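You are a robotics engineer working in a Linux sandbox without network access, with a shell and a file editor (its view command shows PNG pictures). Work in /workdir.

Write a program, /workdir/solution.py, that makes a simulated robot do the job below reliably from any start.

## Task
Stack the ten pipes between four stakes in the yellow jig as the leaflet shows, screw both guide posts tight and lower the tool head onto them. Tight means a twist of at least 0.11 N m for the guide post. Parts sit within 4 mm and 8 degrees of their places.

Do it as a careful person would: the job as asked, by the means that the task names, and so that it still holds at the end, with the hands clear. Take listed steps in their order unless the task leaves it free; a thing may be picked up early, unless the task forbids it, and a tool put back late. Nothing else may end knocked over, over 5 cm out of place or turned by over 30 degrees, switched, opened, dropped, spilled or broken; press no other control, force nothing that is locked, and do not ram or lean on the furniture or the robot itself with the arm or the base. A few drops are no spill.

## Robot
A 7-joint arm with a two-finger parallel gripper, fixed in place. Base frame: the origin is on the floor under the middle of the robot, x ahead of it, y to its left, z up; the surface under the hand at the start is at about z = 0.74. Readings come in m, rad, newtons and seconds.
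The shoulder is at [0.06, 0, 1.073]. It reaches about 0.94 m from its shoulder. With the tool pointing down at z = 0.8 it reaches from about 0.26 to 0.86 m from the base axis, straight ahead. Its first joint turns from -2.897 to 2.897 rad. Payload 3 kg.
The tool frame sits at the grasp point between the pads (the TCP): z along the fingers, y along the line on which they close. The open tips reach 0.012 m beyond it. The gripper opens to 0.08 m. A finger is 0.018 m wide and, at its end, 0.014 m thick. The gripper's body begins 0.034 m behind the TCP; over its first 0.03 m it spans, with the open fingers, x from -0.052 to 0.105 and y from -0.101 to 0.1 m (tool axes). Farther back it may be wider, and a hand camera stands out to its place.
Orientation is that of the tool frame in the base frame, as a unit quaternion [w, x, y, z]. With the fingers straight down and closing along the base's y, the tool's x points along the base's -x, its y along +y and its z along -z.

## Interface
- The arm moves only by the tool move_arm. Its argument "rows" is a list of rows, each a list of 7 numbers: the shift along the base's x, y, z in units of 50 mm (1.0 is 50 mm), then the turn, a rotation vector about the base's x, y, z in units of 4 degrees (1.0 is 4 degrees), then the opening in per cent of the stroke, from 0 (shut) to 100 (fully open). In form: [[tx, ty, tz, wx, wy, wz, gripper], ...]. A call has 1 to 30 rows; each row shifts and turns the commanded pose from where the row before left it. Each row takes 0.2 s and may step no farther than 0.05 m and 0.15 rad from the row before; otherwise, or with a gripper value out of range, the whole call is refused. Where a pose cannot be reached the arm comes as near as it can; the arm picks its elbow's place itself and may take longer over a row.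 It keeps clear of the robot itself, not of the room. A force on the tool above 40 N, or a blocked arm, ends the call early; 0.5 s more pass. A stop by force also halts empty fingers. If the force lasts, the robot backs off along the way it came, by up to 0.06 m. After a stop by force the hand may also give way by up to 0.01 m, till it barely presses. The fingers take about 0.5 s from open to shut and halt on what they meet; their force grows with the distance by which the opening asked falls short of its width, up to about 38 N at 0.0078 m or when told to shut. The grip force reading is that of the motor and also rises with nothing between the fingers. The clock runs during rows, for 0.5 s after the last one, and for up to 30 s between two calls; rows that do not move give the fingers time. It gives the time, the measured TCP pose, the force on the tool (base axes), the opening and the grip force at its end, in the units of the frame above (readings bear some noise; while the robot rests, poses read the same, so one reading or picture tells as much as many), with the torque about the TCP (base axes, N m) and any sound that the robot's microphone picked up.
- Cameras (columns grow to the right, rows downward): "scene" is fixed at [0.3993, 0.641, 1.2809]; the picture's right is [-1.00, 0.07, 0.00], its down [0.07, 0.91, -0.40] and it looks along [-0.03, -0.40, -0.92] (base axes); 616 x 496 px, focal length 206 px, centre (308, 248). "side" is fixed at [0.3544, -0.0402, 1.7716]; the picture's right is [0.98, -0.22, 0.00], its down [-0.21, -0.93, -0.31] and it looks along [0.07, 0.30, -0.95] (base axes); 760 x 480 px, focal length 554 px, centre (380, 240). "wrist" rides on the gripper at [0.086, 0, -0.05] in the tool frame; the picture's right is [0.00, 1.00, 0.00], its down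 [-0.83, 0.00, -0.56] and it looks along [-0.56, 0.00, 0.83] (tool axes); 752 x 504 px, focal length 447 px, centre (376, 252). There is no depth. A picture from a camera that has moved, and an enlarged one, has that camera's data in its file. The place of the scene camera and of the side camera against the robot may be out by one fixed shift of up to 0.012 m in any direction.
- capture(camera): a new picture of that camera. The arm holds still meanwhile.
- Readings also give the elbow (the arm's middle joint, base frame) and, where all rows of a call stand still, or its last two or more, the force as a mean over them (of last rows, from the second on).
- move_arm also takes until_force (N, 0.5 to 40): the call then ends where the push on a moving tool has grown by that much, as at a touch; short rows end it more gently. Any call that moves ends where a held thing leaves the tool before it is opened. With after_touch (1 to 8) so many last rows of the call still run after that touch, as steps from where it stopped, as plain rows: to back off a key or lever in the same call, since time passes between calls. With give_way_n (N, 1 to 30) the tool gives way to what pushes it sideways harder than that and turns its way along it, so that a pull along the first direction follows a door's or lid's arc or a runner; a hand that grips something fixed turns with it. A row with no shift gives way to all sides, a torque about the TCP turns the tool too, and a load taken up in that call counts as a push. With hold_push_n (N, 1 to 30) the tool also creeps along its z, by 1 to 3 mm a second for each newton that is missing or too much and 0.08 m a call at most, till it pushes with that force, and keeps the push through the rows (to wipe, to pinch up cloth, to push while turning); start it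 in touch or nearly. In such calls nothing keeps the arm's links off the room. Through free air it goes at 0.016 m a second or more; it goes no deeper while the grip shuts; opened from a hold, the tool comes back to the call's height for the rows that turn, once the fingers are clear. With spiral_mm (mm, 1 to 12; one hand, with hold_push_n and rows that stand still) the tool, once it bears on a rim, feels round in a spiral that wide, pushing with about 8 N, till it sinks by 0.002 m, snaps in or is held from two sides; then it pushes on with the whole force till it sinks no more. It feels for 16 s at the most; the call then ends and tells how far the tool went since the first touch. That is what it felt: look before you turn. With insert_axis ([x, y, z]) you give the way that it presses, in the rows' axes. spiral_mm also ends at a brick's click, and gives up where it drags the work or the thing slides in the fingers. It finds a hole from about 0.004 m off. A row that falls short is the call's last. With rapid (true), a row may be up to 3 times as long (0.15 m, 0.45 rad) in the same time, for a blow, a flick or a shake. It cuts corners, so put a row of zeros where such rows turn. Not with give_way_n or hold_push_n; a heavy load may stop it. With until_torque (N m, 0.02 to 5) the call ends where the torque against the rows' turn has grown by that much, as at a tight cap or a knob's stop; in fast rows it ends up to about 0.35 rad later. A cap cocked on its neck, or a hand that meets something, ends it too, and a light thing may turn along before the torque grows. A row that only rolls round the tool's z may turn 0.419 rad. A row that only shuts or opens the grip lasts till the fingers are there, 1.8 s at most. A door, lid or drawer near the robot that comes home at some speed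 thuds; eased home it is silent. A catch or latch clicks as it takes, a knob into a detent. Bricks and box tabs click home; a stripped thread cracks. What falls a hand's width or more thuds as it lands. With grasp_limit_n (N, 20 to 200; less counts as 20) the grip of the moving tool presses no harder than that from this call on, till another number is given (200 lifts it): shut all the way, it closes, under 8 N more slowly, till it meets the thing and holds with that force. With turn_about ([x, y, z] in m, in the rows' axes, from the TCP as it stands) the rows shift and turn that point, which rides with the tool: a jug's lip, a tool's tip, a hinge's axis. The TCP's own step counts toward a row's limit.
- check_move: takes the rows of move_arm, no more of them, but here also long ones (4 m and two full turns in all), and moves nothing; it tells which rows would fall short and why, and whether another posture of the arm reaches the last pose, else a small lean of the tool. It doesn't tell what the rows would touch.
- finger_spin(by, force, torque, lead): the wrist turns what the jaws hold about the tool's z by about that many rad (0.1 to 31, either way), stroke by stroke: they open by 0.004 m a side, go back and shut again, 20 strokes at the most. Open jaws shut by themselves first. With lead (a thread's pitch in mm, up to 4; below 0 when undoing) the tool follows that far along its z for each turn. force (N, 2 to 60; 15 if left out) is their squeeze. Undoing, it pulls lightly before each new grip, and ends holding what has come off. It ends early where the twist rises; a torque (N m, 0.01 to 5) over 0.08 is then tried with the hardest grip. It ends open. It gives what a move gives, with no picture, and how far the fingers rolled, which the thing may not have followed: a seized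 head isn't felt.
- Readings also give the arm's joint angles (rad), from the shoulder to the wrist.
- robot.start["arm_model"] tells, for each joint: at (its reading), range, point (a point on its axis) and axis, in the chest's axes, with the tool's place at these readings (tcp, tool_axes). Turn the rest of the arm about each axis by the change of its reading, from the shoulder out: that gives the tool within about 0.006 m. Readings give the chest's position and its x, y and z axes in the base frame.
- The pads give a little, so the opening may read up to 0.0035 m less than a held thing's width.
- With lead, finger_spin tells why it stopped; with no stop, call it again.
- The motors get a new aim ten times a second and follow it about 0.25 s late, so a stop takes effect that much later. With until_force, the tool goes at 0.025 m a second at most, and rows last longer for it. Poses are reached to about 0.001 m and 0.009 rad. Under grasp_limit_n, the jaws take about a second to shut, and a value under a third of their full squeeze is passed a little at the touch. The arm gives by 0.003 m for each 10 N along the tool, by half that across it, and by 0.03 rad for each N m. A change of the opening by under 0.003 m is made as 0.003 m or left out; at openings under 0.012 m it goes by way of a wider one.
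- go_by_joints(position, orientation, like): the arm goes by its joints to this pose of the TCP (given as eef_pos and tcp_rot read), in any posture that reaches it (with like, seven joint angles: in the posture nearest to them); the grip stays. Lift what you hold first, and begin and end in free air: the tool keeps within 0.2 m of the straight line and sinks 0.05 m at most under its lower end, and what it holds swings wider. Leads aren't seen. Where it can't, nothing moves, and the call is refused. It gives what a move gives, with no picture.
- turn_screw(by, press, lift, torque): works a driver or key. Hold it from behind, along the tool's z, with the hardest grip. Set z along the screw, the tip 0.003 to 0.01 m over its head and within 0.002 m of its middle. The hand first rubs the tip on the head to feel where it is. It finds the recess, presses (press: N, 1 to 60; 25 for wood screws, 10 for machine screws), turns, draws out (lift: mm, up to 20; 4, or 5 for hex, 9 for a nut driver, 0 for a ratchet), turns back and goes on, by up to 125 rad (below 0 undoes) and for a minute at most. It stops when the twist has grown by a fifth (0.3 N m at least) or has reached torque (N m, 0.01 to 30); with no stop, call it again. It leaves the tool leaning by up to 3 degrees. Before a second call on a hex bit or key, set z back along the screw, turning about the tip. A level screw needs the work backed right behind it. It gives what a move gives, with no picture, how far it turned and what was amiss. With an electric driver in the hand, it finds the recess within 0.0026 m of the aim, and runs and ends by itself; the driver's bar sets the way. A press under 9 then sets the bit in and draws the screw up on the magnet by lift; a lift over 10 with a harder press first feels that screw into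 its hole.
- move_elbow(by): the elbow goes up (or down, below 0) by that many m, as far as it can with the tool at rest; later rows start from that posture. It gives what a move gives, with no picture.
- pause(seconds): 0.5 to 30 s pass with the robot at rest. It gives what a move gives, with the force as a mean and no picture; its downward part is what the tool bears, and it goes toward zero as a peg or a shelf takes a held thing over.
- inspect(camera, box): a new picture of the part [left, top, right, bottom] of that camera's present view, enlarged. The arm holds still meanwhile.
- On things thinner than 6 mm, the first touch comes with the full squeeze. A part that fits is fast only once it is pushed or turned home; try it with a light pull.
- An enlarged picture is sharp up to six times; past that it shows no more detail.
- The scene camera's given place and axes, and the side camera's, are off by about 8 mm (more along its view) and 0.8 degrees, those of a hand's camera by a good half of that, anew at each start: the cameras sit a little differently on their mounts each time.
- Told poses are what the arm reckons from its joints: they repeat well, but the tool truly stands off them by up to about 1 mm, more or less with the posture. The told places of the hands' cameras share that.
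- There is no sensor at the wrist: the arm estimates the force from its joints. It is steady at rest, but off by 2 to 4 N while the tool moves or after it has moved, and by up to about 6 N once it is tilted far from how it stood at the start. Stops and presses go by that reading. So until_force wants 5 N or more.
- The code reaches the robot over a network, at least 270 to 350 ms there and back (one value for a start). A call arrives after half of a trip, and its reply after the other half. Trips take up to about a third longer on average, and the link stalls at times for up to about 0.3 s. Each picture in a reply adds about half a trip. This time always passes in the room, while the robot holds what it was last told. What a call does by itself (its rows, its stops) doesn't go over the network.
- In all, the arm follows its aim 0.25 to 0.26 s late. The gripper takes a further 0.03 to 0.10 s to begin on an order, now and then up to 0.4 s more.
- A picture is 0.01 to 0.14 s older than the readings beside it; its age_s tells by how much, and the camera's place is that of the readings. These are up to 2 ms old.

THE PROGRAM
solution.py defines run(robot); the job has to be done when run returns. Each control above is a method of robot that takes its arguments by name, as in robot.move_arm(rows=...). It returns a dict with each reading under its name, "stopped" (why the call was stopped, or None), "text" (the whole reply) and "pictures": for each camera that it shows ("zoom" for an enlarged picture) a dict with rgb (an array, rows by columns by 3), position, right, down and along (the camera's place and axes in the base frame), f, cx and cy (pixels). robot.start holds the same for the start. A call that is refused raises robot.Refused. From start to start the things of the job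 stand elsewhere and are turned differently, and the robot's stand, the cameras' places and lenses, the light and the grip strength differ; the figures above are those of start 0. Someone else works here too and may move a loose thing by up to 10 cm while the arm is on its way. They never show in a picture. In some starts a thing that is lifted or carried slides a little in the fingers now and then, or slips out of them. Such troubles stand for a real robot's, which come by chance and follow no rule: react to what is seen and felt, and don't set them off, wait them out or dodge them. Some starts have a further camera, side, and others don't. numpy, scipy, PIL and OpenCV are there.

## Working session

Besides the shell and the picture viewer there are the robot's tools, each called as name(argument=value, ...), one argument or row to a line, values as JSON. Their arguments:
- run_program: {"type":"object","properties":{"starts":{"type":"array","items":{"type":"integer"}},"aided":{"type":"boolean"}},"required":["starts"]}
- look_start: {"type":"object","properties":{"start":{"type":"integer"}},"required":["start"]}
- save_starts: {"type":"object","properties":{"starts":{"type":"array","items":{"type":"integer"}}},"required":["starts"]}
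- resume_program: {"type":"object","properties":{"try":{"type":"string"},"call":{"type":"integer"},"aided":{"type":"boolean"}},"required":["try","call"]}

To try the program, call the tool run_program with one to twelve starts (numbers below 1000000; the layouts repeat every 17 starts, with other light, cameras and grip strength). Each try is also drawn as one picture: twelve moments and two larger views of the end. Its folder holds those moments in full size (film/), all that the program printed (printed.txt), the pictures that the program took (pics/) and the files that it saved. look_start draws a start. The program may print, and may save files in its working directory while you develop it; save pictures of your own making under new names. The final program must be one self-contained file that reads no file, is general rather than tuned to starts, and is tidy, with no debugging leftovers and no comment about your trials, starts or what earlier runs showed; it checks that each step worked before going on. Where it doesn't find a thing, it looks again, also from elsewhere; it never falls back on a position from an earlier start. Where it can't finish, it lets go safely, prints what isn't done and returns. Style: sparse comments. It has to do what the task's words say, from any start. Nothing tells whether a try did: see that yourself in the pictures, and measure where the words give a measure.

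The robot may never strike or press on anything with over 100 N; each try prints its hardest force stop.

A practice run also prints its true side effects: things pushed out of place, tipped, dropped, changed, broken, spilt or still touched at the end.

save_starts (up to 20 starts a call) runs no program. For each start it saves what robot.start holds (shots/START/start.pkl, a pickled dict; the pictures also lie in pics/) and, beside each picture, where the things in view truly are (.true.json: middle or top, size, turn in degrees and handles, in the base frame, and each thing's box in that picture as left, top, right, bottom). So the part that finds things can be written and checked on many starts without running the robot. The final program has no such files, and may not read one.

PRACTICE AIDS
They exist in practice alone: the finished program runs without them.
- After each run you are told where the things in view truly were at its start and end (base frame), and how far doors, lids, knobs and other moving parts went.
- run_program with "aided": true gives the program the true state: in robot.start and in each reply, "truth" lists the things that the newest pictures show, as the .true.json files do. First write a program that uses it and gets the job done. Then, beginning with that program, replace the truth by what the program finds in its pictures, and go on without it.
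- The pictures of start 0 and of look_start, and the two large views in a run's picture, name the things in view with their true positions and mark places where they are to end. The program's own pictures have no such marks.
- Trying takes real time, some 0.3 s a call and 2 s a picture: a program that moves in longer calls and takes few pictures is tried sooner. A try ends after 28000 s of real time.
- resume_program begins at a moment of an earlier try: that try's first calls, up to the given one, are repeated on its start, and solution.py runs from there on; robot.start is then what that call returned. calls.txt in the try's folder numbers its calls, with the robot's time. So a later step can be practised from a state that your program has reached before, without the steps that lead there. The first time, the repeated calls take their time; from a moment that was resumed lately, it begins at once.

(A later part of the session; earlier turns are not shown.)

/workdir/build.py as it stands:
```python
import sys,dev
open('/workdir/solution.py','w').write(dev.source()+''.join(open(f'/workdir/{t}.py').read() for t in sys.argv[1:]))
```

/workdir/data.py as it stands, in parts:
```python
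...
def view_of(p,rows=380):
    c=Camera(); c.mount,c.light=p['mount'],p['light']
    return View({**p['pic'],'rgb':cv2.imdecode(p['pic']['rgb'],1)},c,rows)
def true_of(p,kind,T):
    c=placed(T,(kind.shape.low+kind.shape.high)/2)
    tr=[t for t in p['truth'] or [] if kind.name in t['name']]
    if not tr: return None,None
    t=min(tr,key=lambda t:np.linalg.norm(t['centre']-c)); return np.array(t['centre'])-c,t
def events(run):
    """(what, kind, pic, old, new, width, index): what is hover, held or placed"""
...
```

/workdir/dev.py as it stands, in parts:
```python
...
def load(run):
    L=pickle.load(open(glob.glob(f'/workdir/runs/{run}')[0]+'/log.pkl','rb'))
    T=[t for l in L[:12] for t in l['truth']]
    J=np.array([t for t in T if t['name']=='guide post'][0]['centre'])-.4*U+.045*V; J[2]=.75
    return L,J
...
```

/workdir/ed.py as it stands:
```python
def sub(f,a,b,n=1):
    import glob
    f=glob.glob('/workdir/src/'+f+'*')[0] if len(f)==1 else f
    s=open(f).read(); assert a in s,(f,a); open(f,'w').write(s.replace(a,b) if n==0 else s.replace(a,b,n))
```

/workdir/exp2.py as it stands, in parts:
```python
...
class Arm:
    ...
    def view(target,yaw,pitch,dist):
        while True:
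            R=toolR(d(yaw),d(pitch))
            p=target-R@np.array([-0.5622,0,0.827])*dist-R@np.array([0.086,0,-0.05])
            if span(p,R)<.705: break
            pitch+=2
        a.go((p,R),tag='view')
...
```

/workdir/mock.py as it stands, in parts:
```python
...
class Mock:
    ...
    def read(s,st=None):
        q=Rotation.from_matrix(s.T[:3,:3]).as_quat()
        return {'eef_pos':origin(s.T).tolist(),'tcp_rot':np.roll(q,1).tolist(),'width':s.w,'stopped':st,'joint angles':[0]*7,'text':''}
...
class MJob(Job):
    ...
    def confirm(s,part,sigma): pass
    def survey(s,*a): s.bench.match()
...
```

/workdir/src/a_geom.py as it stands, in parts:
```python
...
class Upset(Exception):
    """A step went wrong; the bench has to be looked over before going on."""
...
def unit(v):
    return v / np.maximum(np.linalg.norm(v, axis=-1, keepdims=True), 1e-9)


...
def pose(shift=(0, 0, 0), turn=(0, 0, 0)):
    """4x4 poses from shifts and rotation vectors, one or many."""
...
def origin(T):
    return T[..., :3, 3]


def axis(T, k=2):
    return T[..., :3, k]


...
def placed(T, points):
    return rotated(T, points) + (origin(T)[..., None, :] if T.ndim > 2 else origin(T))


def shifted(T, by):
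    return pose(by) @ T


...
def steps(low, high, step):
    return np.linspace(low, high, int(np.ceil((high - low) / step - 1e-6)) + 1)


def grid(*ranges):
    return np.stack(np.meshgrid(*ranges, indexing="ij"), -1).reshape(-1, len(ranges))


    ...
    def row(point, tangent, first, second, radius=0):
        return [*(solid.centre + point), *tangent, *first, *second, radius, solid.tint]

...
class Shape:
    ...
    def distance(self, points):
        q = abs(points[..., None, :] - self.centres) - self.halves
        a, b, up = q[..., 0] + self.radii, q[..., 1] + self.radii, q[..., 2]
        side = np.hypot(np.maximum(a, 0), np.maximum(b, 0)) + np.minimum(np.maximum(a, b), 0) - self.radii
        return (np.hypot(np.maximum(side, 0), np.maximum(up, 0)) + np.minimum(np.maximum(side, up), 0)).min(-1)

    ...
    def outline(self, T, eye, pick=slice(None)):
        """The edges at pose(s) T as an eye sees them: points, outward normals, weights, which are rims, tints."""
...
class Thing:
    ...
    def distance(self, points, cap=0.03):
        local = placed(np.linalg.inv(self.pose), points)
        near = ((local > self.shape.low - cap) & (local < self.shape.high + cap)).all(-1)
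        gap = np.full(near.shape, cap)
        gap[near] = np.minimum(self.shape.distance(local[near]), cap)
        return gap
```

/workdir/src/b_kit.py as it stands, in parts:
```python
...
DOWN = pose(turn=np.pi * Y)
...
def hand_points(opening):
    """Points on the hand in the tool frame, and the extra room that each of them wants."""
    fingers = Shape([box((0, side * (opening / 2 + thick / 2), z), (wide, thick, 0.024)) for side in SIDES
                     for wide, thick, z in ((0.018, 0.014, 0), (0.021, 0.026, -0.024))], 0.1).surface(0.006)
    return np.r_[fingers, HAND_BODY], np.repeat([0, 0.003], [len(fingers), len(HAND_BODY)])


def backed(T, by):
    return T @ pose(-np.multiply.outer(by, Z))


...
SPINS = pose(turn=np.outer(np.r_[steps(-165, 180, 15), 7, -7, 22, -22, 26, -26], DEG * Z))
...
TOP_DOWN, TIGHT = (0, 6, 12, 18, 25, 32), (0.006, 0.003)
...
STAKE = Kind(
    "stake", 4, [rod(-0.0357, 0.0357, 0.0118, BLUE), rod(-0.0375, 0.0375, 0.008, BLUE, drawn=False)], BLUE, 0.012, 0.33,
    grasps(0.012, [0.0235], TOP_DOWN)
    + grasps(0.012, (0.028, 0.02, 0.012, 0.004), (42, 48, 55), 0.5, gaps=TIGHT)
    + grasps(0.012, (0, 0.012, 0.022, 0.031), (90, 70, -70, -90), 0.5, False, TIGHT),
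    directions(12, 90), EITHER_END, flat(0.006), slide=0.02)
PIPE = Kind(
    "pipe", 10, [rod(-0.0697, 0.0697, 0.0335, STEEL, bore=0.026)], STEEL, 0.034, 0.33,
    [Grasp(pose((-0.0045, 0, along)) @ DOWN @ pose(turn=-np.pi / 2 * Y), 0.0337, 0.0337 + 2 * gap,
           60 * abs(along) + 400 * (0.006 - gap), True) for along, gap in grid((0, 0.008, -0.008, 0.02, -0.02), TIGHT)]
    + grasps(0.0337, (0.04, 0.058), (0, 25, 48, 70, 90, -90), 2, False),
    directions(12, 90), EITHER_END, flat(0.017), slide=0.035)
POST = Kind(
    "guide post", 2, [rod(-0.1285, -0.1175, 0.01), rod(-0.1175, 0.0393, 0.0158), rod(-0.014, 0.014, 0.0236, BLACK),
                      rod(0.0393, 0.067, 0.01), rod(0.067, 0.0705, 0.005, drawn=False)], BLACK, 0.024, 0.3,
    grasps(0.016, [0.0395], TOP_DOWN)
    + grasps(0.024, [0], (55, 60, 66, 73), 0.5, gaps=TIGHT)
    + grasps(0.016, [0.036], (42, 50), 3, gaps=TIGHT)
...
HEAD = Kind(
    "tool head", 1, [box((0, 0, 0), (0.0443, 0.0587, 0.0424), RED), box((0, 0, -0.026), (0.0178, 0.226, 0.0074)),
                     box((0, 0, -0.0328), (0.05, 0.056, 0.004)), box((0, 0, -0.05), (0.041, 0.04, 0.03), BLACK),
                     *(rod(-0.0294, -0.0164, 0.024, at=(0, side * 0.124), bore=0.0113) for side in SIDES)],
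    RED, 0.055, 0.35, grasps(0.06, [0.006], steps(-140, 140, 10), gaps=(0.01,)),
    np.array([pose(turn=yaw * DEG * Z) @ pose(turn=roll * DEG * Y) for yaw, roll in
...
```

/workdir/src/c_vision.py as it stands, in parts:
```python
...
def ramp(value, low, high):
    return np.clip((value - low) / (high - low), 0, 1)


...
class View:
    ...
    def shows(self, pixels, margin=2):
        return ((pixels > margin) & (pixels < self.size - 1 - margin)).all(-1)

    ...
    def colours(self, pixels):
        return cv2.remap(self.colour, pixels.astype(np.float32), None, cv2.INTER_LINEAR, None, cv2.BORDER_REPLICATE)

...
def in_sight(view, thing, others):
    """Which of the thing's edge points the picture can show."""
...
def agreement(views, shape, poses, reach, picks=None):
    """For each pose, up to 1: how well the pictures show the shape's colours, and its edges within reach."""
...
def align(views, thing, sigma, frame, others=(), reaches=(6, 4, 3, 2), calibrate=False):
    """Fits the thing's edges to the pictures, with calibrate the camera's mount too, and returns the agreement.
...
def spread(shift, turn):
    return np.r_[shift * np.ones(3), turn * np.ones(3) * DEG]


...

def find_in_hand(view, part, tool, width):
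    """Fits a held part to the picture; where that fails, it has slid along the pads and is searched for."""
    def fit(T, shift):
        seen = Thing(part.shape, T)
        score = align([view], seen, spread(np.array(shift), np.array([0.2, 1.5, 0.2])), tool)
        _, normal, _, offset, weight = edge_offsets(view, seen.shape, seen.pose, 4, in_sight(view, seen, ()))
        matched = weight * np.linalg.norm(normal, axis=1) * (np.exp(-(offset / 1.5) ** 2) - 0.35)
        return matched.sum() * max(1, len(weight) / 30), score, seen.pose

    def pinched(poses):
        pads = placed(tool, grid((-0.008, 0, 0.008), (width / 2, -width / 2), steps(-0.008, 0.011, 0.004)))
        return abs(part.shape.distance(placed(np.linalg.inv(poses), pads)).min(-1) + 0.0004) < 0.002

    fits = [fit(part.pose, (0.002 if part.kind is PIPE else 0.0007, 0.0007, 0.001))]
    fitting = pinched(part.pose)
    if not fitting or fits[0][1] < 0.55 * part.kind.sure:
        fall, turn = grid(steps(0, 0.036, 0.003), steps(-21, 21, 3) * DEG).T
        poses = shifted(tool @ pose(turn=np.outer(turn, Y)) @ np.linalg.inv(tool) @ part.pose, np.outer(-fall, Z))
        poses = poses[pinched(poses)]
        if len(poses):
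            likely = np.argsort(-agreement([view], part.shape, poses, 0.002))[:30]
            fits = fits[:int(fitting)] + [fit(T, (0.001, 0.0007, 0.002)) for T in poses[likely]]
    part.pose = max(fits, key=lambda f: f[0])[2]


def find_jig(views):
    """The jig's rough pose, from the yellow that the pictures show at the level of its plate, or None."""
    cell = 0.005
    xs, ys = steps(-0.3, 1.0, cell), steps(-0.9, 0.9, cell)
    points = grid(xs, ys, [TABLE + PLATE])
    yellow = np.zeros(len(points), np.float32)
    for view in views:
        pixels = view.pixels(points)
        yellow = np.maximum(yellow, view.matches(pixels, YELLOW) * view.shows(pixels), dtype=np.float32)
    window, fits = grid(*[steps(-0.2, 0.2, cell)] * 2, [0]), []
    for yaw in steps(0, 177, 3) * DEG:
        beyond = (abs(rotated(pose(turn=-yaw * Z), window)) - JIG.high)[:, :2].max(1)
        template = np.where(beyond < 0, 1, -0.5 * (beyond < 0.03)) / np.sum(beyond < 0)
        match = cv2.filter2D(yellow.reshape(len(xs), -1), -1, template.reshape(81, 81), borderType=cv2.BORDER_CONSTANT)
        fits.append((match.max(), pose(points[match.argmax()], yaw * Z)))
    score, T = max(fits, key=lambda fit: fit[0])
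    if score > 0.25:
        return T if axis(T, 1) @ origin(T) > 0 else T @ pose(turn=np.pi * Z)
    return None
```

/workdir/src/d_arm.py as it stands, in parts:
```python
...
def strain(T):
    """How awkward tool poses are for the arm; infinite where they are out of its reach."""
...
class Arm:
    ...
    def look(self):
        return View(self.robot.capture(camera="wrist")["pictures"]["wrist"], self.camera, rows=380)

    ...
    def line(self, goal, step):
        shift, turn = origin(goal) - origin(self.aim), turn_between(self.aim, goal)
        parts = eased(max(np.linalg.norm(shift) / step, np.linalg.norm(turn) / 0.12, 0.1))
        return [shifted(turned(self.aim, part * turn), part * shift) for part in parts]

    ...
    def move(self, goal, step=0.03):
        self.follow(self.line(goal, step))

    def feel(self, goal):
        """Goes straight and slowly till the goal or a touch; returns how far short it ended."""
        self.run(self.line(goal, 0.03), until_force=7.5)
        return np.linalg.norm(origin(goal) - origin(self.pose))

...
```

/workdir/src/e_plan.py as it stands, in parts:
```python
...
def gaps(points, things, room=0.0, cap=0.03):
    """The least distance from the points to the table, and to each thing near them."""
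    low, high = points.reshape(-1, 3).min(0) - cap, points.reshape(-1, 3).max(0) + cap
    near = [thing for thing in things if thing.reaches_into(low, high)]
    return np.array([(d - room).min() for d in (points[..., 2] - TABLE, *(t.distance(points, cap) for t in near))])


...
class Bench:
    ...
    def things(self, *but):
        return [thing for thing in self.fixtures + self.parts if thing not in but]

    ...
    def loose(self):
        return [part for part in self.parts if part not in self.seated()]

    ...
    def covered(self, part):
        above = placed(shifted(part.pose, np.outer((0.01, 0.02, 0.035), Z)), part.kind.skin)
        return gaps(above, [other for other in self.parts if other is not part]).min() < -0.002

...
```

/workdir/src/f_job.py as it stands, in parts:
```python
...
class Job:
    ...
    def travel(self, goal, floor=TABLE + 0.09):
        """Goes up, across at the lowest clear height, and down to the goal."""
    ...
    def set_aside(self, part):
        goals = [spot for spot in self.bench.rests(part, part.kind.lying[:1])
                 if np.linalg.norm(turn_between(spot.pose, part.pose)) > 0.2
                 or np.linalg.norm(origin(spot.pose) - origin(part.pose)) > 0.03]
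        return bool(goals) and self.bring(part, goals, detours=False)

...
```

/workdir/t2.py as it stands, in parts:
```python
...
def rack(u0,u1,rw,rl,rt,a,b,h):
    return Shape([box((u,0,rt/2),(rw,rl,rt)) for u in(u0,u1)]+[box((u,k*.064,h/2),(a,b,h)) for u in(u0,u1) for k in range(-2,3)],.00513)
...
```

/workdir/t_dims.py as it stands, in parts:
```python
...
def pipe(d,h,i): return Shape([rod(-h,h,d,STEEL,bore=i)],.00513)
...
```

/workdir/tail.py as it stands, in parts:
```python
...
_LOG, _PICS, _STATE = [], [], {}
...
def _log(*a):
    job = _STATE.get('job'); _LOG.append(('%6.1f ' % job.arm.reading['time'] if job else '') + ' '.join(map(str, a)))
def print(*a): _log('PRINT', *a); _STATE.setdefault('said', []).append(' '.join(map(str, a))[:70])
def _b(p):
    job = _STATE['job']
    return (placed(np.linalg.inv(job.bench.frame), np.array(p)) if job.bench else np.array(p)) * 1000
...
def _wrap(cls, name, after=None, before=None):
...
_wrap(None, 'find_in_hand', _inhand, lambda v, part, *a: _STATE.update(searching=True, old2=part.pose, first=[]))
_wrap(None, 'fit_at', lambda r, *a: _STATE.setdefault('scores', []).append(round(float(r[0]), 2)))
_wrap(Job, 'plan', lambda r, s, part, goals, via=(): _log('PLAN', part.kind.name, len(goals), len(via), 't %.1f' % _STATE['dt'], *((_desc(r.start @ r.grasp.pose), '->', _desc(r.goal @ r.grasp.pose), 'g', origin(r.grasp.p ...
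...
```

View /workdir/v/a.png

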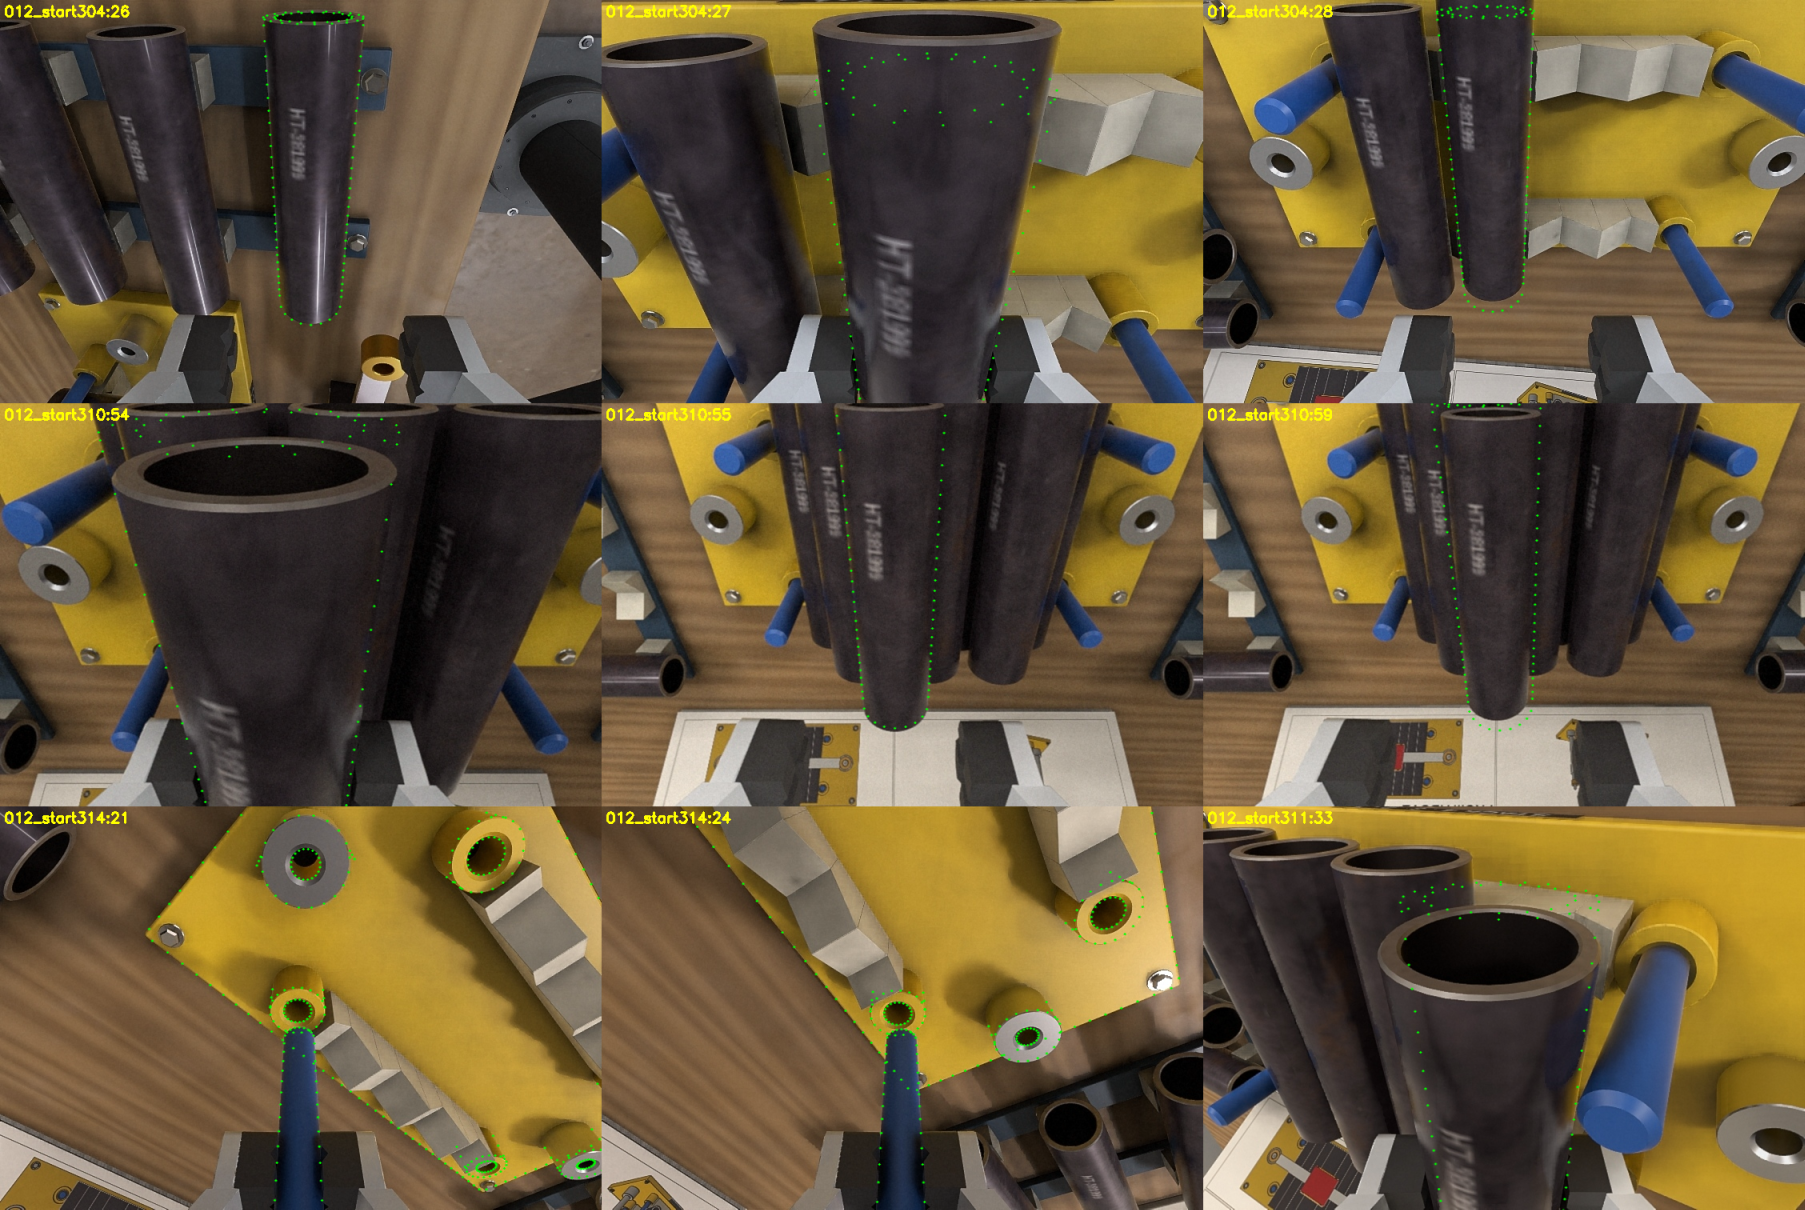

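```bash
cd /workdir && cat > t_mouth.py <<'E'
exec(open('data.py').read())
AROUND=np.array([(np.cos(a),np.sin(a),0) for a in np.arange(24)*np.pi/12])
def mouth(view,poses):
    end=np.sign(axis(poses[0])@(origin(view.pose)-origin(poses[0])))*PIPE.shape.high[2]*Z
    pixels=[view.pixels(placed(poses,end+r*AROUND)) for r in (.0148,.0115,.007)]
    ring,edge,bore=(np.log(view.colours(p).sum(-1)) for p in pixels)
    return (np.tanh((ring-np.maximum(edge,bore))/.2)*view.shows(pixels[0])).mean(1)
def scan(view,T,side,up):
    offs=grid(steps(-.015,.015,.0004),steps(-side,side,.001) if side else [0],steps(-up,up,.001) if up else [0])
    a=axis(T); b=unit(np.cross(Z,a)); D=offs@np.array([a,b,Z])
    s=mouth(view,shifted(T,D))-abs(offs[:,2])*15
    w=np.exp((s-s.max())/.03); d=w@D/w.sum()
    far=np.abs((D-d)@a)>.0025
    return shifted(T,d),s.max(),s[far].max()
R={}
for run in sorted(glob.glob('runs/012*')):
    for what,kind,p,old,new,w,i in events(run):
        if kind is PIPE:
            v=view_of(p); T,s,s2=scan(v,old,.001 if what=='held' else .003,.004 if what=='held' else 0)
            e,t=true_of(p,kind,T); e0,_=true_of(p,kind,new); a=axis(T)*np.sign(axis(T)@p['tool'][:3,0])
            R.setdefault(what,[]).append([e@a*1e3,e0@a*1e3,e[2]*1e3,s,s2])
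            if what=='held' and (abs(e@a)>.0018 or s<.6): print(run[-3:],i,what,np.array(R[what][-1])*[1,1,1,100,100])
np.set_printoptions(precision=2)
for k,v in R.items(): v=np.array(v); print(k,len(v),'mean',v.mean(0),'sd',v.std(0),'min',v.min(0),'max',v.max(0))
E
python t_mouth.py
```

```text
306 48 held [ 1.9  1.7  0.5 99.8 39.4]
hover 121 mean [-0.14  0.21  0.29  0.76  0.14] sd [1.83 1.06 1.02 0.27 0.09] min [-8.06 -4.45 -8.42  0.    0.  ] max [2.01 1.94 1.89 1.   0.37]
held 120 mean [0.33 0.26 0.43 0.99 0.22] sd [0.63 1.09 0.7  0.02 0.12] min [-1.47 -4.11 -1.66  0.77  0.03] max [1.93 7.25 2.53 1.   0.63]
placed 120 mean [-0.06  0.04  0.2   0.73  0.11] sd [1.73 1.12 0.49 0.24 0.09] min [-6.97 -4.56 -0.94  0.    0.  ] max [11.43  8.41  1.    0.98  0.33]
```

```bash
cd /workdir && python - <<'E'
from ed import sub
s=open('src/c_vision.py').read()
a=s.index('def find_in_hand'); b=s.index('def find_jig')
s=s[:a]+'''def find_mouth(view, pipe, aside, up):
    """Shifts a pipe to where its near end shows best as a bright ring round a dark bore; returns how well, up to 1."""
    along = axis(pipe.pose)
    offsets = grid(steps(-0.02, 0.02, 0.0004), steps(-aside, aside, 0.001), steps(-up, up, 0.001))
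    shifts = offsets @ np.array([along, unit(np.cross(Z, along)), Z])
    poses, around = shifted(pipe.pose, shifts), axis(SPINS[:24], 0)
    end = np.sign(along @ (origin(view.pose) - origin(pipe.pose))) * PIPE.shape.high[2] * Z
    pixels = [view.pixels(placed(poses, end + radius * around)) for radius in (0.0148, 0.0115, 0.007)]
    ring, lip, bore = (np.log(view.colours(p).sum(-1)) for p in pixels)
    scores = (np.tanh((ring - np.maximum(lip, bore)) / 0.2) * view.shows(pixels[0])).mean(1) - 15 * abs(offsets[:, 2])
    pipe.pose = shifted(pipe.pose, np.average(shifts, 0, np.exp((scores - scores.max()) / 0.03)))
    return scores.max()


def find_in_hand(view, part, tool, width):
    """Fits a held part, which may have slid along the pads, to the picture."""
    def pinched(poses):
        pads = placed(tool, grid((-0.008, 0, 0.008), (width / 2, -width / 2), steps(-0.008, 0.011, 0.004)))
        return abs(part.shape.distance(placed(np.linalg.inv(poses), pads)).min(-1) + 0.0004) < 0.002

    seen = Thing(part.shape, part.pose)
    if part.kind is PIPE and find_mouth(view, seen, 0.001, 0.005) > 0.6:
        part.pose = seen.pose
        return
    slide, fall = grid(steps(-0.01, 0.01, 0.0005), [0] if pinched(part.pose) else steps(0, 0.036, 0.002)).T
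    poses = shifted(part.pose, np.outer(slide, axis(tool, 0)) - np.outer(fall, Z))
    scores = agreement([view], part.shape, poses, 0.001, [in_sight(view, part, ())])
    part.pose = poses[np.argmax(scores - 5 * abs(slide) + pinched(poses))]
    align([view], part, spread(np.array([0.0007, 0.0007, 0.001]), np.array([0.2, 1.5, 0.2])), tool)


'''+s[b:]
open('src/c_vision.py','w').write(s)
E
cat > t_inhand.py <<'E'
exec(open('data.py').read())
R={}
for run in sorted(glob.glob('runs/012*')):
    for what,kind,p,old,new,w,i in events(run):
        if what=='held' and kind is not PIPE:
            v=view_of(p); tool=p['tool']; row=[]
            for d in (0,.003,-.003,.007,-.007):
                part=Thing(kind.shape,shifted(old,d*axis(tool,0)),kind)
                t2=shifted(tool,d*axis(tool,0)*.5)
                find_in_hand(v,part,t2,w)
                foot=kind.shape.low*Z*(kind is not HEAD)
                if not d: ref=placed(part.pose,foot); row.append((ref-placed(new,foot))@axis(tool,0)*1e3)
                else: row.append((placed(part.pose,foot)-ref)@axis(tool,0)*1e3)
            R.setdefault(kind.name,[]).append(row)
            if np.abs(row).max()>1: print(run[-3:],i,kind.name,np.array(row))
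np.set_printoptions(precision=2)
for k,v in R.items(): v=np.array(v); print(k,len(v),'mean',v.mean(0),'sd',v.std(0))
P=pickle.load(open('runs/010_start303/pics.pkl','rb')); p=P[58]; part=Thing(POST.shape,p['fits'][0][1],POST)
find_in_hand(view_of(p),part,p['tool'],.0098); print(true_of(p,POST,part.pose))
E
python t_inhand.py
```

```text
304 12 stake [ -0.1  -0.    0.   -0.  -15.9]
304 15 stake [ 0.  -0.  -0.1 -0.  -7.7]
305 12 stake [ -0.1  -0.  -11.4  -0.  -11.4]
305 18 stake [ -0.1  -0.    0.   -0.  -11.3]
306 21 stake [ 0.1 -0.  -0.2 -0.  -8.9]
307 24 stake [-0.1 -0.   0.  -0.  -9.1]
307 27 stake [-9.5  9.3 -0.   9.3  0. ]
307 30 stake [-12.1  12.3  -2.7  12.3  -2.9]
309 12 stake [-0.1 -0.   0.  -0.  -9.2]
309 15 stake [-0.1 -0.  -0.  -0.  -9.8]
309 18 stake [ -0.   0. -10.  -0. -10.]
309 21 stake [ -0.1  -0.   -0.   -0.  -12.5]
310 12 stake [-0.1 -0.  -0.1 -0.  -9.4]
310 15 stake [ 0. -0. -8. -0. -8.]
310 18 stake [ -0.1   0.  -13.1  -0.  -12.3]
310 21 stake [ -0.1   0.1   0.    0.1 -11. ]
310 83 tool head [-1.3 -0.   0.   1.1  0. ]
311 12 stake [  0.   -0.    0.   -0.  -11.6]
311 21 stake [  0.   -0.    0.   -0.1 -11.1]
312 12 stake [  0.1  -0.    0.   -0.  -10. ]
312 15 stake [-0. -0. -7. -0. -7.]
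312 18 stake [  0.    0.1   0.    0.1 -11.2]
312 64 tool head [ 0.3  0.  -0.9 -1.2 -0. ]
313 12 stake [ 0.  -0.   0.  -0.  -9.5]
313 18 stake [-0.1 -0.   0.  -0.  -9.3]
314 21 stake [ 2.   0.2 -4.5  0.2 -7.8]
314 24 stake [ 1.8  0.3 -4.8  0.3 -4.8]
315 18 stake [-0.3 -0.   0.  -0.  -5.5]
315 21 stake [-0.1 -0.   0.  -0.  -9.5]
stake 48 mean [-0.42  0.46 -1.3   0.45 -5.14] sd [2.22 2.17 3.18 2.17 5.1 ]
guide post 24 mean [-0.12 -0.   -0.07  0.   -0.06] sd [0.17 0.02 0.14 0.03 0.12]
tool head 12 mean [-0.32 -0.   -0.15 -0.01 -0.07] sd [0.57 0.   0.33 0.46 0.24]
(array([-0.  , -0.01,  0.  ]), {'name': 'guide post', 'centre': [0.46, 0.469, 0.863], 'size': [0.024, 0.024, 0.199], 'yaw': 11.0, 'tilt': 7, 'foot_top_z': [0.762, 0.963]})
```

```bash
cd /workdir && python - <<'E'
from ed import sub
sub('c','''    scores = agreement([view], part.shape, poses, 0.001, [in_sight(view, part, ())])
''','''    ends = abs(part.shape.outline(part.pose, origin(view.pose))[1] @ axis(tool, 1)) < 0.8
    scores = agreement([view], part.shape, poses, 0.001, [in_sight(view, part, ()) & ends])
''')
E
python t_inhand.py
```

```text
304 54 guide post [-0.3 -0.   0.   7.2 -0. ]
310 83 tool head [-1.3 -0.   0.  -0.   0. ]
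312 64 tool head [ 0.3  0.  -1.5  0.  -0. ]
313 57 guide post [-0.1  0.   0.   8.6  0. ]
314 21 stake [ 2.1 -0.  -0.  -0.   0. ]
314 24 stake [ 1.8  0.6 -4.4  4.5 -6.6]
315 54 guide post [ 0.   5.9 -0.3  5.8 -0.3]
stake 48 mean [ 0.05  0.01 -0.09  0.08 -0.13] sd [0.42 0.09 0.63 0.65 0.95]
guide post 24 mean [-0.1   0.24 -0.03  0.9  -0.03] sd [0.15 1.18 0.07 2.41 0.07]
tool head 12 mean [-0.25 -0.   -0.19 -0.   -0.06] sd [0.59 0.   0.45 0.01 0.22]
(array([-0.  , -0.01,  0.01]), {'name': 'guide post', 'centre': [0.46, 0.469, 0.863], 'size': [0.024, 0.024, 0.199], 'yaw': 11.0, 'tilt': 7, 'foot_top_z': [0.762, 0.963]})
```

```bash
cd /workdir && python - <<'E'
exec(open('data.py').read())
np.set_printoptions(precision=2)
for run in sorted(glob.glob('runs/012*')):
    out=[];rack=[]
    for what,kind,p,old,new,w,i in events(run):
        v=view_of(p)
        if kind is STAKE and what=='held':
            px=v.pixels(placed(new,np.outer([-.03,-.025,-.02],Z))); c=(v.colours(px[None])[0]**2-.02).mean(0); out.append(c)
        if kind is PIPE and what=='hover':
            c=v.colour**2-.02; m=(np.log((c[...,2]+.03)/(c[...,0]+.03))>.35)&(c[...,2]-c[...,0]<.2)
            if m.sum()>2000: rack.append(np.median(c[m],0))
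    f=lambda c:'%.2f/%.2f/%.2f'%(np.log((c[2]+.03)/(c[0]+.03)),c[2]-c[0],np.log((c[2]+.03)/(c[1]+.03)))
    print(run[-3:],' '.join(map(f,out)),' rack',' '.join(map(f,rack[:3])))
E
```

```text
304 0.81/0.36/0.45 0.81/0.41/0.44 0.86/0.40/0.45 0.86/0.33/0.45  rack 0.40/0.10/0.18 0.40/0.11/0.18 0.37/0.10/0.17
305 0.87/0.44/0.47 0.71/0.33/0.39 1.03/0.46/0.51 0.94/0.36/0.49  rack 
306 0.99/0.50/0.53 0.84/0.38/0.48 1.11/0.53/0.57 0.98/0.41/0.53  rack 0.38/0.12/0.18 0.38/0.12/0.19 0.38/0.11/0.18
307 0.78/0.36/0.47 0.64/0.29/0.39 0.98/0.40/0.55 0.86/0.35/0.52  rack 0.41/0.12/0.21 0.41/0.12/0.20 0.37/0.13/0.20
308 0.93/0.46/0.51 0.91/0.50/0.53 0.98/0.47/0.55 1.00/0.49/0.55  rack 0.39/0.11/0.20 0.39/0.12/0.20 0.41/0.13/0.21
309 0.87/0.42/0.47 0.69/0.29/0.39 0.93/0.43/0.49 0.91/0.37/0.48  rack 0.39/0.09/0.17 0.38/0.11/0.16
310 0.97/0.45/0.51 0.80/0.35/0.44 1.01/0.51/0.53 0.98/0.43/0.51  rack 0.38/0.10/0.18 0.38/0.10/0.18 0.37/0.10/0.17
311 0.88/0.40/0.48 0.72/0.28/0.41 0.95/0.43/0.50 0.89/0.32/0.48  rack 0.37/0.13/0.17
312 0.90/0.47/0.47 0.81/0.38/0.44 1.05/0.54/0.52 1.00/0.44/0.50  rack 0.37/0.10/0.16 0.37/0.09/0.16 0.37/0.14/0.17
313 0.90/0.41/0.45 0.76/0.34/0.40 1.01/0.47/0.50 0.93/0.41/0.47  rack 0.40/0.11/0.17 0.39/0.09/0.17 0.38/0.09/0.16
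314 0.69/0.24/0.40 0.59/0.22/0.34 0.86/0.31/0.48 0.77/0.24/0.44  rack 0.39/0.10/0.18 0.40/0.10/0.19 0.37/0.10/0.17
315 0.97/0.50/0.53 0.80/0.36/0.45 1.13/0.58/0.58 1.02/0.43/0.55  rack 0.38/0.11/0.19 0.39/0.11/0.19 0.40/0.11/0.20
```

```bash
cd /workdir && python - <<'E'
from ed import sub
sub('c',"ramp(-warm, 0.45, 0.8) * ramp(b - r, 0.15, 0.28)","ramp(-warm, 0.42, 0.72) * ramp(b - r, 0.13, 0.25)")
sub('b','''           60 * abs(along) + 400 * (0.006 - gap), True) for along, gap in grid((0, 0.008, -0.008, 0.02, -0.02), TIGHT)]''',
'''           60 * abs(along + 0.004) + 400 * (0.006 - gap), True)
     for along, gap in grid((-0.004, 0.004, -0.012, 0.016, -0.024), TIGHT)]''')
sub('f','''        elif spot.snug:
            self.confirm(part, spread(np.array([0.002, 0.002, 0.001]), 1))
        else:''','''        elif spot.snug:
            self.sight_along(spot, part)
        else:''')
sub('f','''    def tighten(self, seat):''','''    def sight_along(self, seat, pipe):
        """Checks from above its end that a pipe lies in its seat, and measures how far along."""
        self.travel(seat.hand_above(-0.1 * Z + 0.03 * X))
        view, pipe.pose = self.arm.look(), seat.rest
        clear = find_mouth(view, pipe, 0.003, 0) > 0.5
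        score = align([view], pipe, spread(np.array([0.001, 0.002, 0.0002]), 0.5), pipe.pose, self.bench.things(pipe))
        if not clear or score < 0.3 * PIPE.sure:
            self.bench.parts.remove(pipe)
            raise Upset("a pipe isn't in its seat")
        self.sighted.add(pipe)

    def square_up(self, seat):
        """Pushes a pipe that sticks out of the stack home with the shut fingertips; returns whether it could."""
        arm, bench, pipe = self.arm, self.bench, seat.part
        home = seat.hand_above(-0.011 * Z)
        out = (origin(pipe.pose) - origin(seat.rest)) @ axis(home, 0)
        home, start = (home @ pose(np.sign(out) * beyond * X) for beyond in (0.0785, 0.085 + abs(out)))
        hand = placed(np.array([start, home]), hand_points(0)[0])
        if gaps(hand, bench.things(pipe)).min() < 0.001:
            return any(gaps(hand, [part]).min() < 0.001 and self.set_aside(part) for part in bench.loose())
        arm.opening, self.focus = 0, origin(pipe.pose)
        self.travel(backed(start, 0.06))
        if arm.feel(start) > 0.003:
            raise Upset("something is in the hand's way")
        arm.run(arm.line(home, 0.004), until_force=20)
        arm.move(start)
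        arm.move(backed(start, 0.06))
        self.sight_along(seat, pipe)
        return True

    def tighten(self, seat):''')
sub('f',"self.arm, self.bench, self.tight = Arm(robot), None, set()","self.arm, self.bench = Arm(robot), None\n        self.tight, self.sighted, self.pushes = set(), set(), Counter()")
sub('a',"import namedtuple","import Counter, namedtuple")
sub('f','''        for seat in bench.seats:
            if seat.part and (seat.kind is not POST or seat in self.tight):
                continue
''','''        for seat in bench.seats:
            if seat.kind is PIPE and seat.part and not bench.covered(seat.part):
                if seat.part not in self.sighted:
                    self.sight_along(seat, seat.part)
                    return True
                if seat.error() > 0.0022 and self.pushes[seat] < 4:
                    self.pushes[seat] += 1
                    if self.square_up(seat):
                        return True
            if seat.part and (seat.kind is not POST or seat in self.tight):
                continue
''')
sub('e','''        off = origin(part.pose) - origin(self.rest)
        k = self.kind.long_axis
        return (part.kind is self.kind and np.linalg.norm(off[:2]) < 0.006 and abs(off[2]) < 0.007
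                and abs(axis(part.pose, k) @ axis(self.rest, k)) > 0.99
                and (part.kind is not HEAD or part.pose[2, 2] > 0.99))
''','''        off, k = origin(part.pose) - origin(self.rest), self.kind.long_axis
        if self.snug:
            off = off - axis(self.rest) * np.clip(off @ axis(self.rest), -0.02, 0.02)
        return (part.kind is self.kind and np.linalg.norm(off[:2]) < 0.006 and abs(off[2]) < 0.007
                and abs(axis(part.pose, k) @ axis(self.rest, k)) > 0.99
                and (part.kind is not HEAD or part.pose[2, 2] > 0.99))

    def error(self):
        return abs((origin(self.part.pose) - origin(self.rest)) @ axis(self.rest))

    def hand_above(self, offset):
        """The easier of the two upright tool poses along a lying pipe, moved from its middle in the tool's axes."""
        tools = self.rest @ self.twins @ DOWN @ pose(turn=-np.pi / 2 * Y) @ pose(offset)
        return tools[strain(tools).argmin()]
''')
E
cat mock.py | head -70
```

```text
from dev import *
import warnings
exec(source())
class Refused(Exception): pass
class Mock:
    Refused=Refused
    def __init__(s):
        s.T=pose((.293,.4576,1.1))@DOWN; s.w=.08; s.start=s.read(); s.n=0; s.job=None; s.trace=[]
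    def read(s,st=None):
        q=Rotation.from_matrix(s.T[:3,:3]).as_quat()
        return {'eef_pos':origin(s.T).tolist(),'tcp_rot':np.roll(q,1).tolist(),'width':s.w,'stopped':st,'joint angles':[0]*7,'text':''}
    def check_move(s,rows):
        assert len(rows)<=30; return {'text':'every row is in reach'}
    def move_arm(s,rows,**k):
        assert 1<=len(rows)<=30,len(rows)
        for r in rows:
            r=np.array(r); assert np.linalg.norm(r[:3])<=1 and np.linalg.norm(r[3:6])*4*DEG<=.15,r
            s.T=shifted(turned(s.T,r[3:6]*4*DEG),r[:3]*.05); s.w=r[6]*.0008 or s.held; s.n+=1; s.trace.append(s.T)
        return s.read()
    def finger_spin(s,**k): return s.read('the twist at the wrist rose to the torque asked for')
def desc(T):
    q=polar(T); return 'tilt %2.0f yaw %4.0f span %.3f'%(np.hypot(q[3],q[4])/DEG,q[5]/DEG+45,np.linalg.norm(wrist_of(T)[0]))
class MJob(Job):
    quiet=False
    def confirm(s,part,sigma): pass
    def survey(s,*a): s.bench.match()
    def aim_at(s,spot,goal): return goal@np.linalg.inv(s.in_hand)
    def lower(s,spot,goal):
        s.travel(shifted(goal @ np.linalg.inv(s.in_hand), (spot.depth + 0.018) * Z)); s.arm.move(s.aim_at(spot,goal)); return True
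    def carry(s,part,hold):
        s.arm.robot.held=hold.grasp.width; Fi=np.linalg.inv(s.bench.frame); n=s.arm.robot.n; t=time.time()-s.t0
        super().carry(part,hold); s.t0=time.time()
        s.hops.append((part.kind.name,hold.spot in s.bench.seats))
        if not s.quiet: print(part.kind.name[:5],(placed(Fi,origin(hold.start))*1000).round(),desc(hold.start@hold.grasp.pose),'->',(placed(Fi,origin(hold.goal))*1000).round(),desc(hold.goal@hold.grasp.pose),'g',(origin(hold.grasp.pose)*1000).round(),'rows',s.arm.robot.n-n,'zmax %.2f'%max(T[2,3] for T in s.arm.robot.trace[n+8:]),'t%.1f'%t)
def make(n):
    import json
    T=[t for c in('scene','side','wrist') for f in glob.glob(f'/workdir/shots/{n}/pics/*{c}.true.json') for t in (lambda d:d['things'] if isinstance(d,dict) else d)(json.load(open(f)))]
    J=np.array([t for t in T if t['name']=='guide post'][0]['centre'])-.4*U+.045*V; J[2]=.75
    r=Mock(); job=MJob(r); b=job.bench=Bench(Thing(JIG,pose(J,-45*DEG*Z))); job.t0=time.time(); job.hops=[]
    for u in(-.2624,.2624):
        for k in range(-2,3): b.parts.append(Thing(PIPE.shape,b.frame@pose((u,k*.064,.0315),np.pi/2*Y),PIPE))
    for v in(-.0825,-.0275,.0275,.0825): b.parts.append(Thing(STAKE.shape,pose(b.point(-.4,v,.0435)),STAKE))
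    for v in(-.045,.045): b.parts.append(Thing(POST.shape,pose(b.point(.4,v,.1425)),POST))
    h=[t for t in T if 'head' in t['name']][0]
    b.parts.append(Thing(HEAD.shape,pose([*h['centre'][:2],.805],(h['yaw']+90)*DEG*Z),HEAD))
    b.note_holders(); return job
if __name__=='__main__':
    for n in sys.argv[1:]:
        job=make(n); print('layout',n,origin(job.bench.frame)); job.quiet=len(sys.argv)>3
        try: job.work()
        except Trouble as e: print('TROUBLE',e)
        print(len(job.hops),job.arm.robot.n*.2)
```

```bash
cd /workdir && python - <<'E'
from ed import sub
sub('e',"abs(off[2]) < 0.007\n","abs(off[2]) < 0.009\n")
sub('/workdir/mock.py',"    def survey(s,*a)","    def sight_along(s,seat,pipe): s.travel(seat.hand_above(-0.1*Z+0.03*X)); pipe.pose=seat.rest; s.sighted.add(pipe)\n    def survey(s,*a)")
sub('/workdir/tail.py',"_wrap(None, 'fit_at'","""_wrap(None, 'find_mouth', lambda r, v, p, *a: _log('   mouth %.2f' % r, 'moved', _b(origin(p.pose)) - _b(origin(_STATE['old3']))) or _STATE.setdefault('first', []).append(r), lambda v, p, *a: _STATE.update(old3=p.pose))
_wrap(Job, 'square_up', lambda r, s, seat: _STATE.setdefault('said', []).append('push %s %.1f' % (r, seat.error() * 1000)), lambda s, seat: _log('SQUARE %.1f' % (seat.error() * 1000)))
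_wrap(None, 'fit_at'""")
E
cat > offs.py <<'E'
# forced axial errors
_aim = Job.aim_at
def _aim_at(self, spot, goal):
    k = self.bench.seats.index(spot) - 4 if spot in self.bench.seats else -1
    d = {0: 0.006, 1: -0.007, 3: -0.005, 4: -0.01, 6: 0.004, 8: 0.012, 9: -0.006}.get(k, 0)
    return shifted(_aim(self, spot, goal), d * _V)
Job.aim_at = _aim_at
E
python mock.py 12 | grep pipe | cut -c1-150; python mock.py 0 1 2 3 4 5 6 7 8 9 10 11 13 14 15 16 | grep -v layout | tr '\n' ';'; cat par.sh; sh par.sh t_search.py | cut -c1-220
```

```text
pipe [-262. -128.   31.] tilt  7 yaw   71 span 0.476 -> [58.  0. 50.] tilt  0 yaw   11 span 0.596 g [-4.  0. -4.] rows 63 zmax 0.89 t0.0
pipe [ 262. -128.   31.] tilt  7 yaw  122 span 0.539 -> [ 7.  0. 57.] tilt  0 yaw    6 span 0.588 g [-4.  0. -4.] rows 73 zmax 0.89 t0.0
pipe [-262.  -64.   31.] tilt  7 yaw   73 span 0.535 -> [-31.   0.  57.] tilt  0 yaw    3 span 0.585 g [-4.  0. -4.] rows 73 zmax 0.89 t0.0
pipe [262. -64.  31.] tilt  7 yaw  119 span 0.592 -> [-58.   0.  58.] tilt 27 yaw    1 span 0.591 g [-4.  0. -4.] rows 79 zmax 0.89 t0.0
pipe [-262.    0.   31.] tilt  7 yaw   74 span 0.595 -> [39.  0. 78.] tilt  0 yaw    9 span 0.590 g [-4.  0. -4.] rows 74 zmax 0.92 t0.0
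pipe [262.   0.  31.] tilt  7 yaw  116 span 0.648 -> [-12.   0.  83.] tilt  0 yaw    5 span 0.584 g [-4.  0. -4.] rows 75 zmax 0.92 t0.0
pipe [262.  64.  31.] tilt 15 yaw  114 span 0.683 -> [-51.   0.  83.] tilt  0 yaw    1 span 0.582 g [-4.  0. -4.] rows 75 zmax 0.92 t0.0
pipe [-262.   64.   31.] tilt  7 yaw   75 span 0.656 -> [ 19.   0. 105.] tilt  0 yaw    7 span 0.586 g [-4.  0. -4.] rows 74 zmax 0.95 t0.0
pipe [-262.  128.   31.] tilt 22 yaw   77 span 0.678 -> [-31.   0. 111.] tilt  0 yaw    3 span 0.581 g [-4.  0. -4.] rows 77 zmax 0.95 t0.0
pipe [262. 128.  31.] tilt 30 yaw  113 span 0.710 -> [  0.   0. 133.] tilt  0 yaw    6 span 0.584 g [-4.  0. -4.] rows 78 zmax 0.97 t0.1
17 253.0;17 252.0;17 253.0;17 252.20000000000002;17 252.20000000000002;17 251.8;17 252.20000000000002;17 251.20000000000002;17 252.0;17 251.8;17 251.8;17 251.60000000000002;17 251.8;17 252.20000000000002;17 252.0;17 252.20000000000002;export OMP_NUM_THREADS=1 OPENBLAS_NUM_THREADS=1
(python $1 201 202 203 204 205 206 > /tmp/a.txt 2>&1 & python $1 207 208 209 210 211 212 > /tmp/b.txt 2>&1; wait); cat /tmp/a.txt /tmp/b.txt | grep -v ^load
201 pi 10 t2.9 ok 0.40 0.53 no 0 0.00 e2.0 | st 4 t1.7 ok 0.50 0.61 no 0 0.00 e1.5 | to 1 t0.6 ok 0.50 0.50 no 0 0.00 e0.2 | gu 2 t1.6 ok 0.37 0.39 no 0 0.00 e1.3
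202 pi 10 t2.8 ok 0.46 0.59 no 0 0.00 e2.0 | st 4 t1.5 ok 0.53 0.64 no 0 0.00 e1.2 | to 1 t1.2 ok 0.43 0.43 no 0 0.00 e1.8 | gu 2 t1.7 ok 0.40 0.43 no 1 0.25 e1.6
203 pi 10 t2.5 ok 0.47 0.60 no 0 0.00 e1.4 | st 4 t1.6 ok 0.53 0.64 no 0 0.00 e0.9 | to 1 t1.3 ok 0.44 0.44 no 0 0.00 e0.8 | gu 2 t1.4 ok 0.38 0.44 no 0 0.00 e0.5
204 pi 10 t3.2 ok 0.43 0.56 no 0 0.00 e2.0 | st 4 t1.5 ok 0.54 0.60 no 0 0.00 e1.3 | to 1 t1.4 ok 0.41 0.41 no 0 0.00 e0.5 | gu 2 t1.9 ok 0.38 0.42 no 1 0.14 e1.3
205 pi 10 t3.2 ok 0.43 0.56 no 0 0.00 e2.5 | st 4 t1.3 ok 0.49 0.66 no 0 0.00 e0.8 | to 1 t1.1 ok 0.43 0.43 no 0 0.00 e0.4 | gu 2 t1.1 ok 0.43 0.43 no 0 0.00 e2.3
206 pi 10 t2.1 ok 0.44 0.55 no 0 0.00 e2.0 | st 4 t1.3 ok 0.44 0.60 no 0 0.00 e0.9 | to 1 t0.5 ok 0.46 0.46 no 0 0.00 e1.7 | gu 2 t1.3 ok 0.44 0.45 no 1 0.23 e1.5
207 pi 10 t2.9 ok 0.44 0.56 no 0 0.00 e1.4 | st 4 t1.6 ok 0.51 0.63 no 0 0.00 e0.6 | to 1 t1.5 ok 0.44 0.44 no 0 0.00 e0.9 | gu 2 t1.2 ok 0.41 0.42 no 0 0.00 e1.6
208 pi 10 t2.5 ok 0.47 0.58 no 0 0.00 e2.1 | st 4 t1.5 ok 0.54 0.62 no 0 0.00 e1.4 | to 1 t0.9 ok 0.50 0.50 no 0 0.00 e0.5 | gu 2 t1.3 ok 0.40 0.41 no 0 0.00 e0.4
209 pi 10 t3.7 ok 0.46 0.51 no 1 0.11 e2.3 | st 4 t1.5 ok 0.52 0.65 no 0 0.00 e1.2 | to 1 t0.5 ok 0.46 0.46 no 0 0.00 e0.5 | gu 2 t1.3 ok 0.43 0.44 no 0 0.00 e1.3
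210 pi 10 t2.5 ok 0.48 0.55 no 0 0.00 e2.2 | st 4 t1.7 ok 0.43 0.63 no 0 0.00 e1.4 | to 1 t1.0 ok 0.46 0.46 no 0 0.00 e0.5 | gu 2 t1.3 ok 0.44 0.44 no 0 0.00 e0.7
211 pi 10 t3.0 ok 0.46 0.55 no 0 0.00 e1.5 | st 4 t1.4 ok 0.53 0.59 no 0 0.00 e1.1 | to 1 t1.2 ok 0.44 0.44 no 0 0.00 e1.2 | gu 2 t1.6 ok 0.38 0.40 no 1 0.24 e0.6
212 pi 10 t2.3 ok 0.48 0.56 no 0 0.00 e2.9 | st 4 t1.5 ok 0.41 0.58 no 0 0.00 e1.7 | to 1 t1.1 ok 0.42 0.42 no 0 0.00 e0.4 | gu 2 t1.2 ok 0.45 0.46 no 0 0.00 e0.9
```

```bash
cd /workdir && python build.py tail offs && cat >> solution.py <<'E'
import os
_r2 = run
def run(robot):
    builtins.print(os.getcwd()[-40:]); _r2(robot)
E
```

```text
(no output)
```

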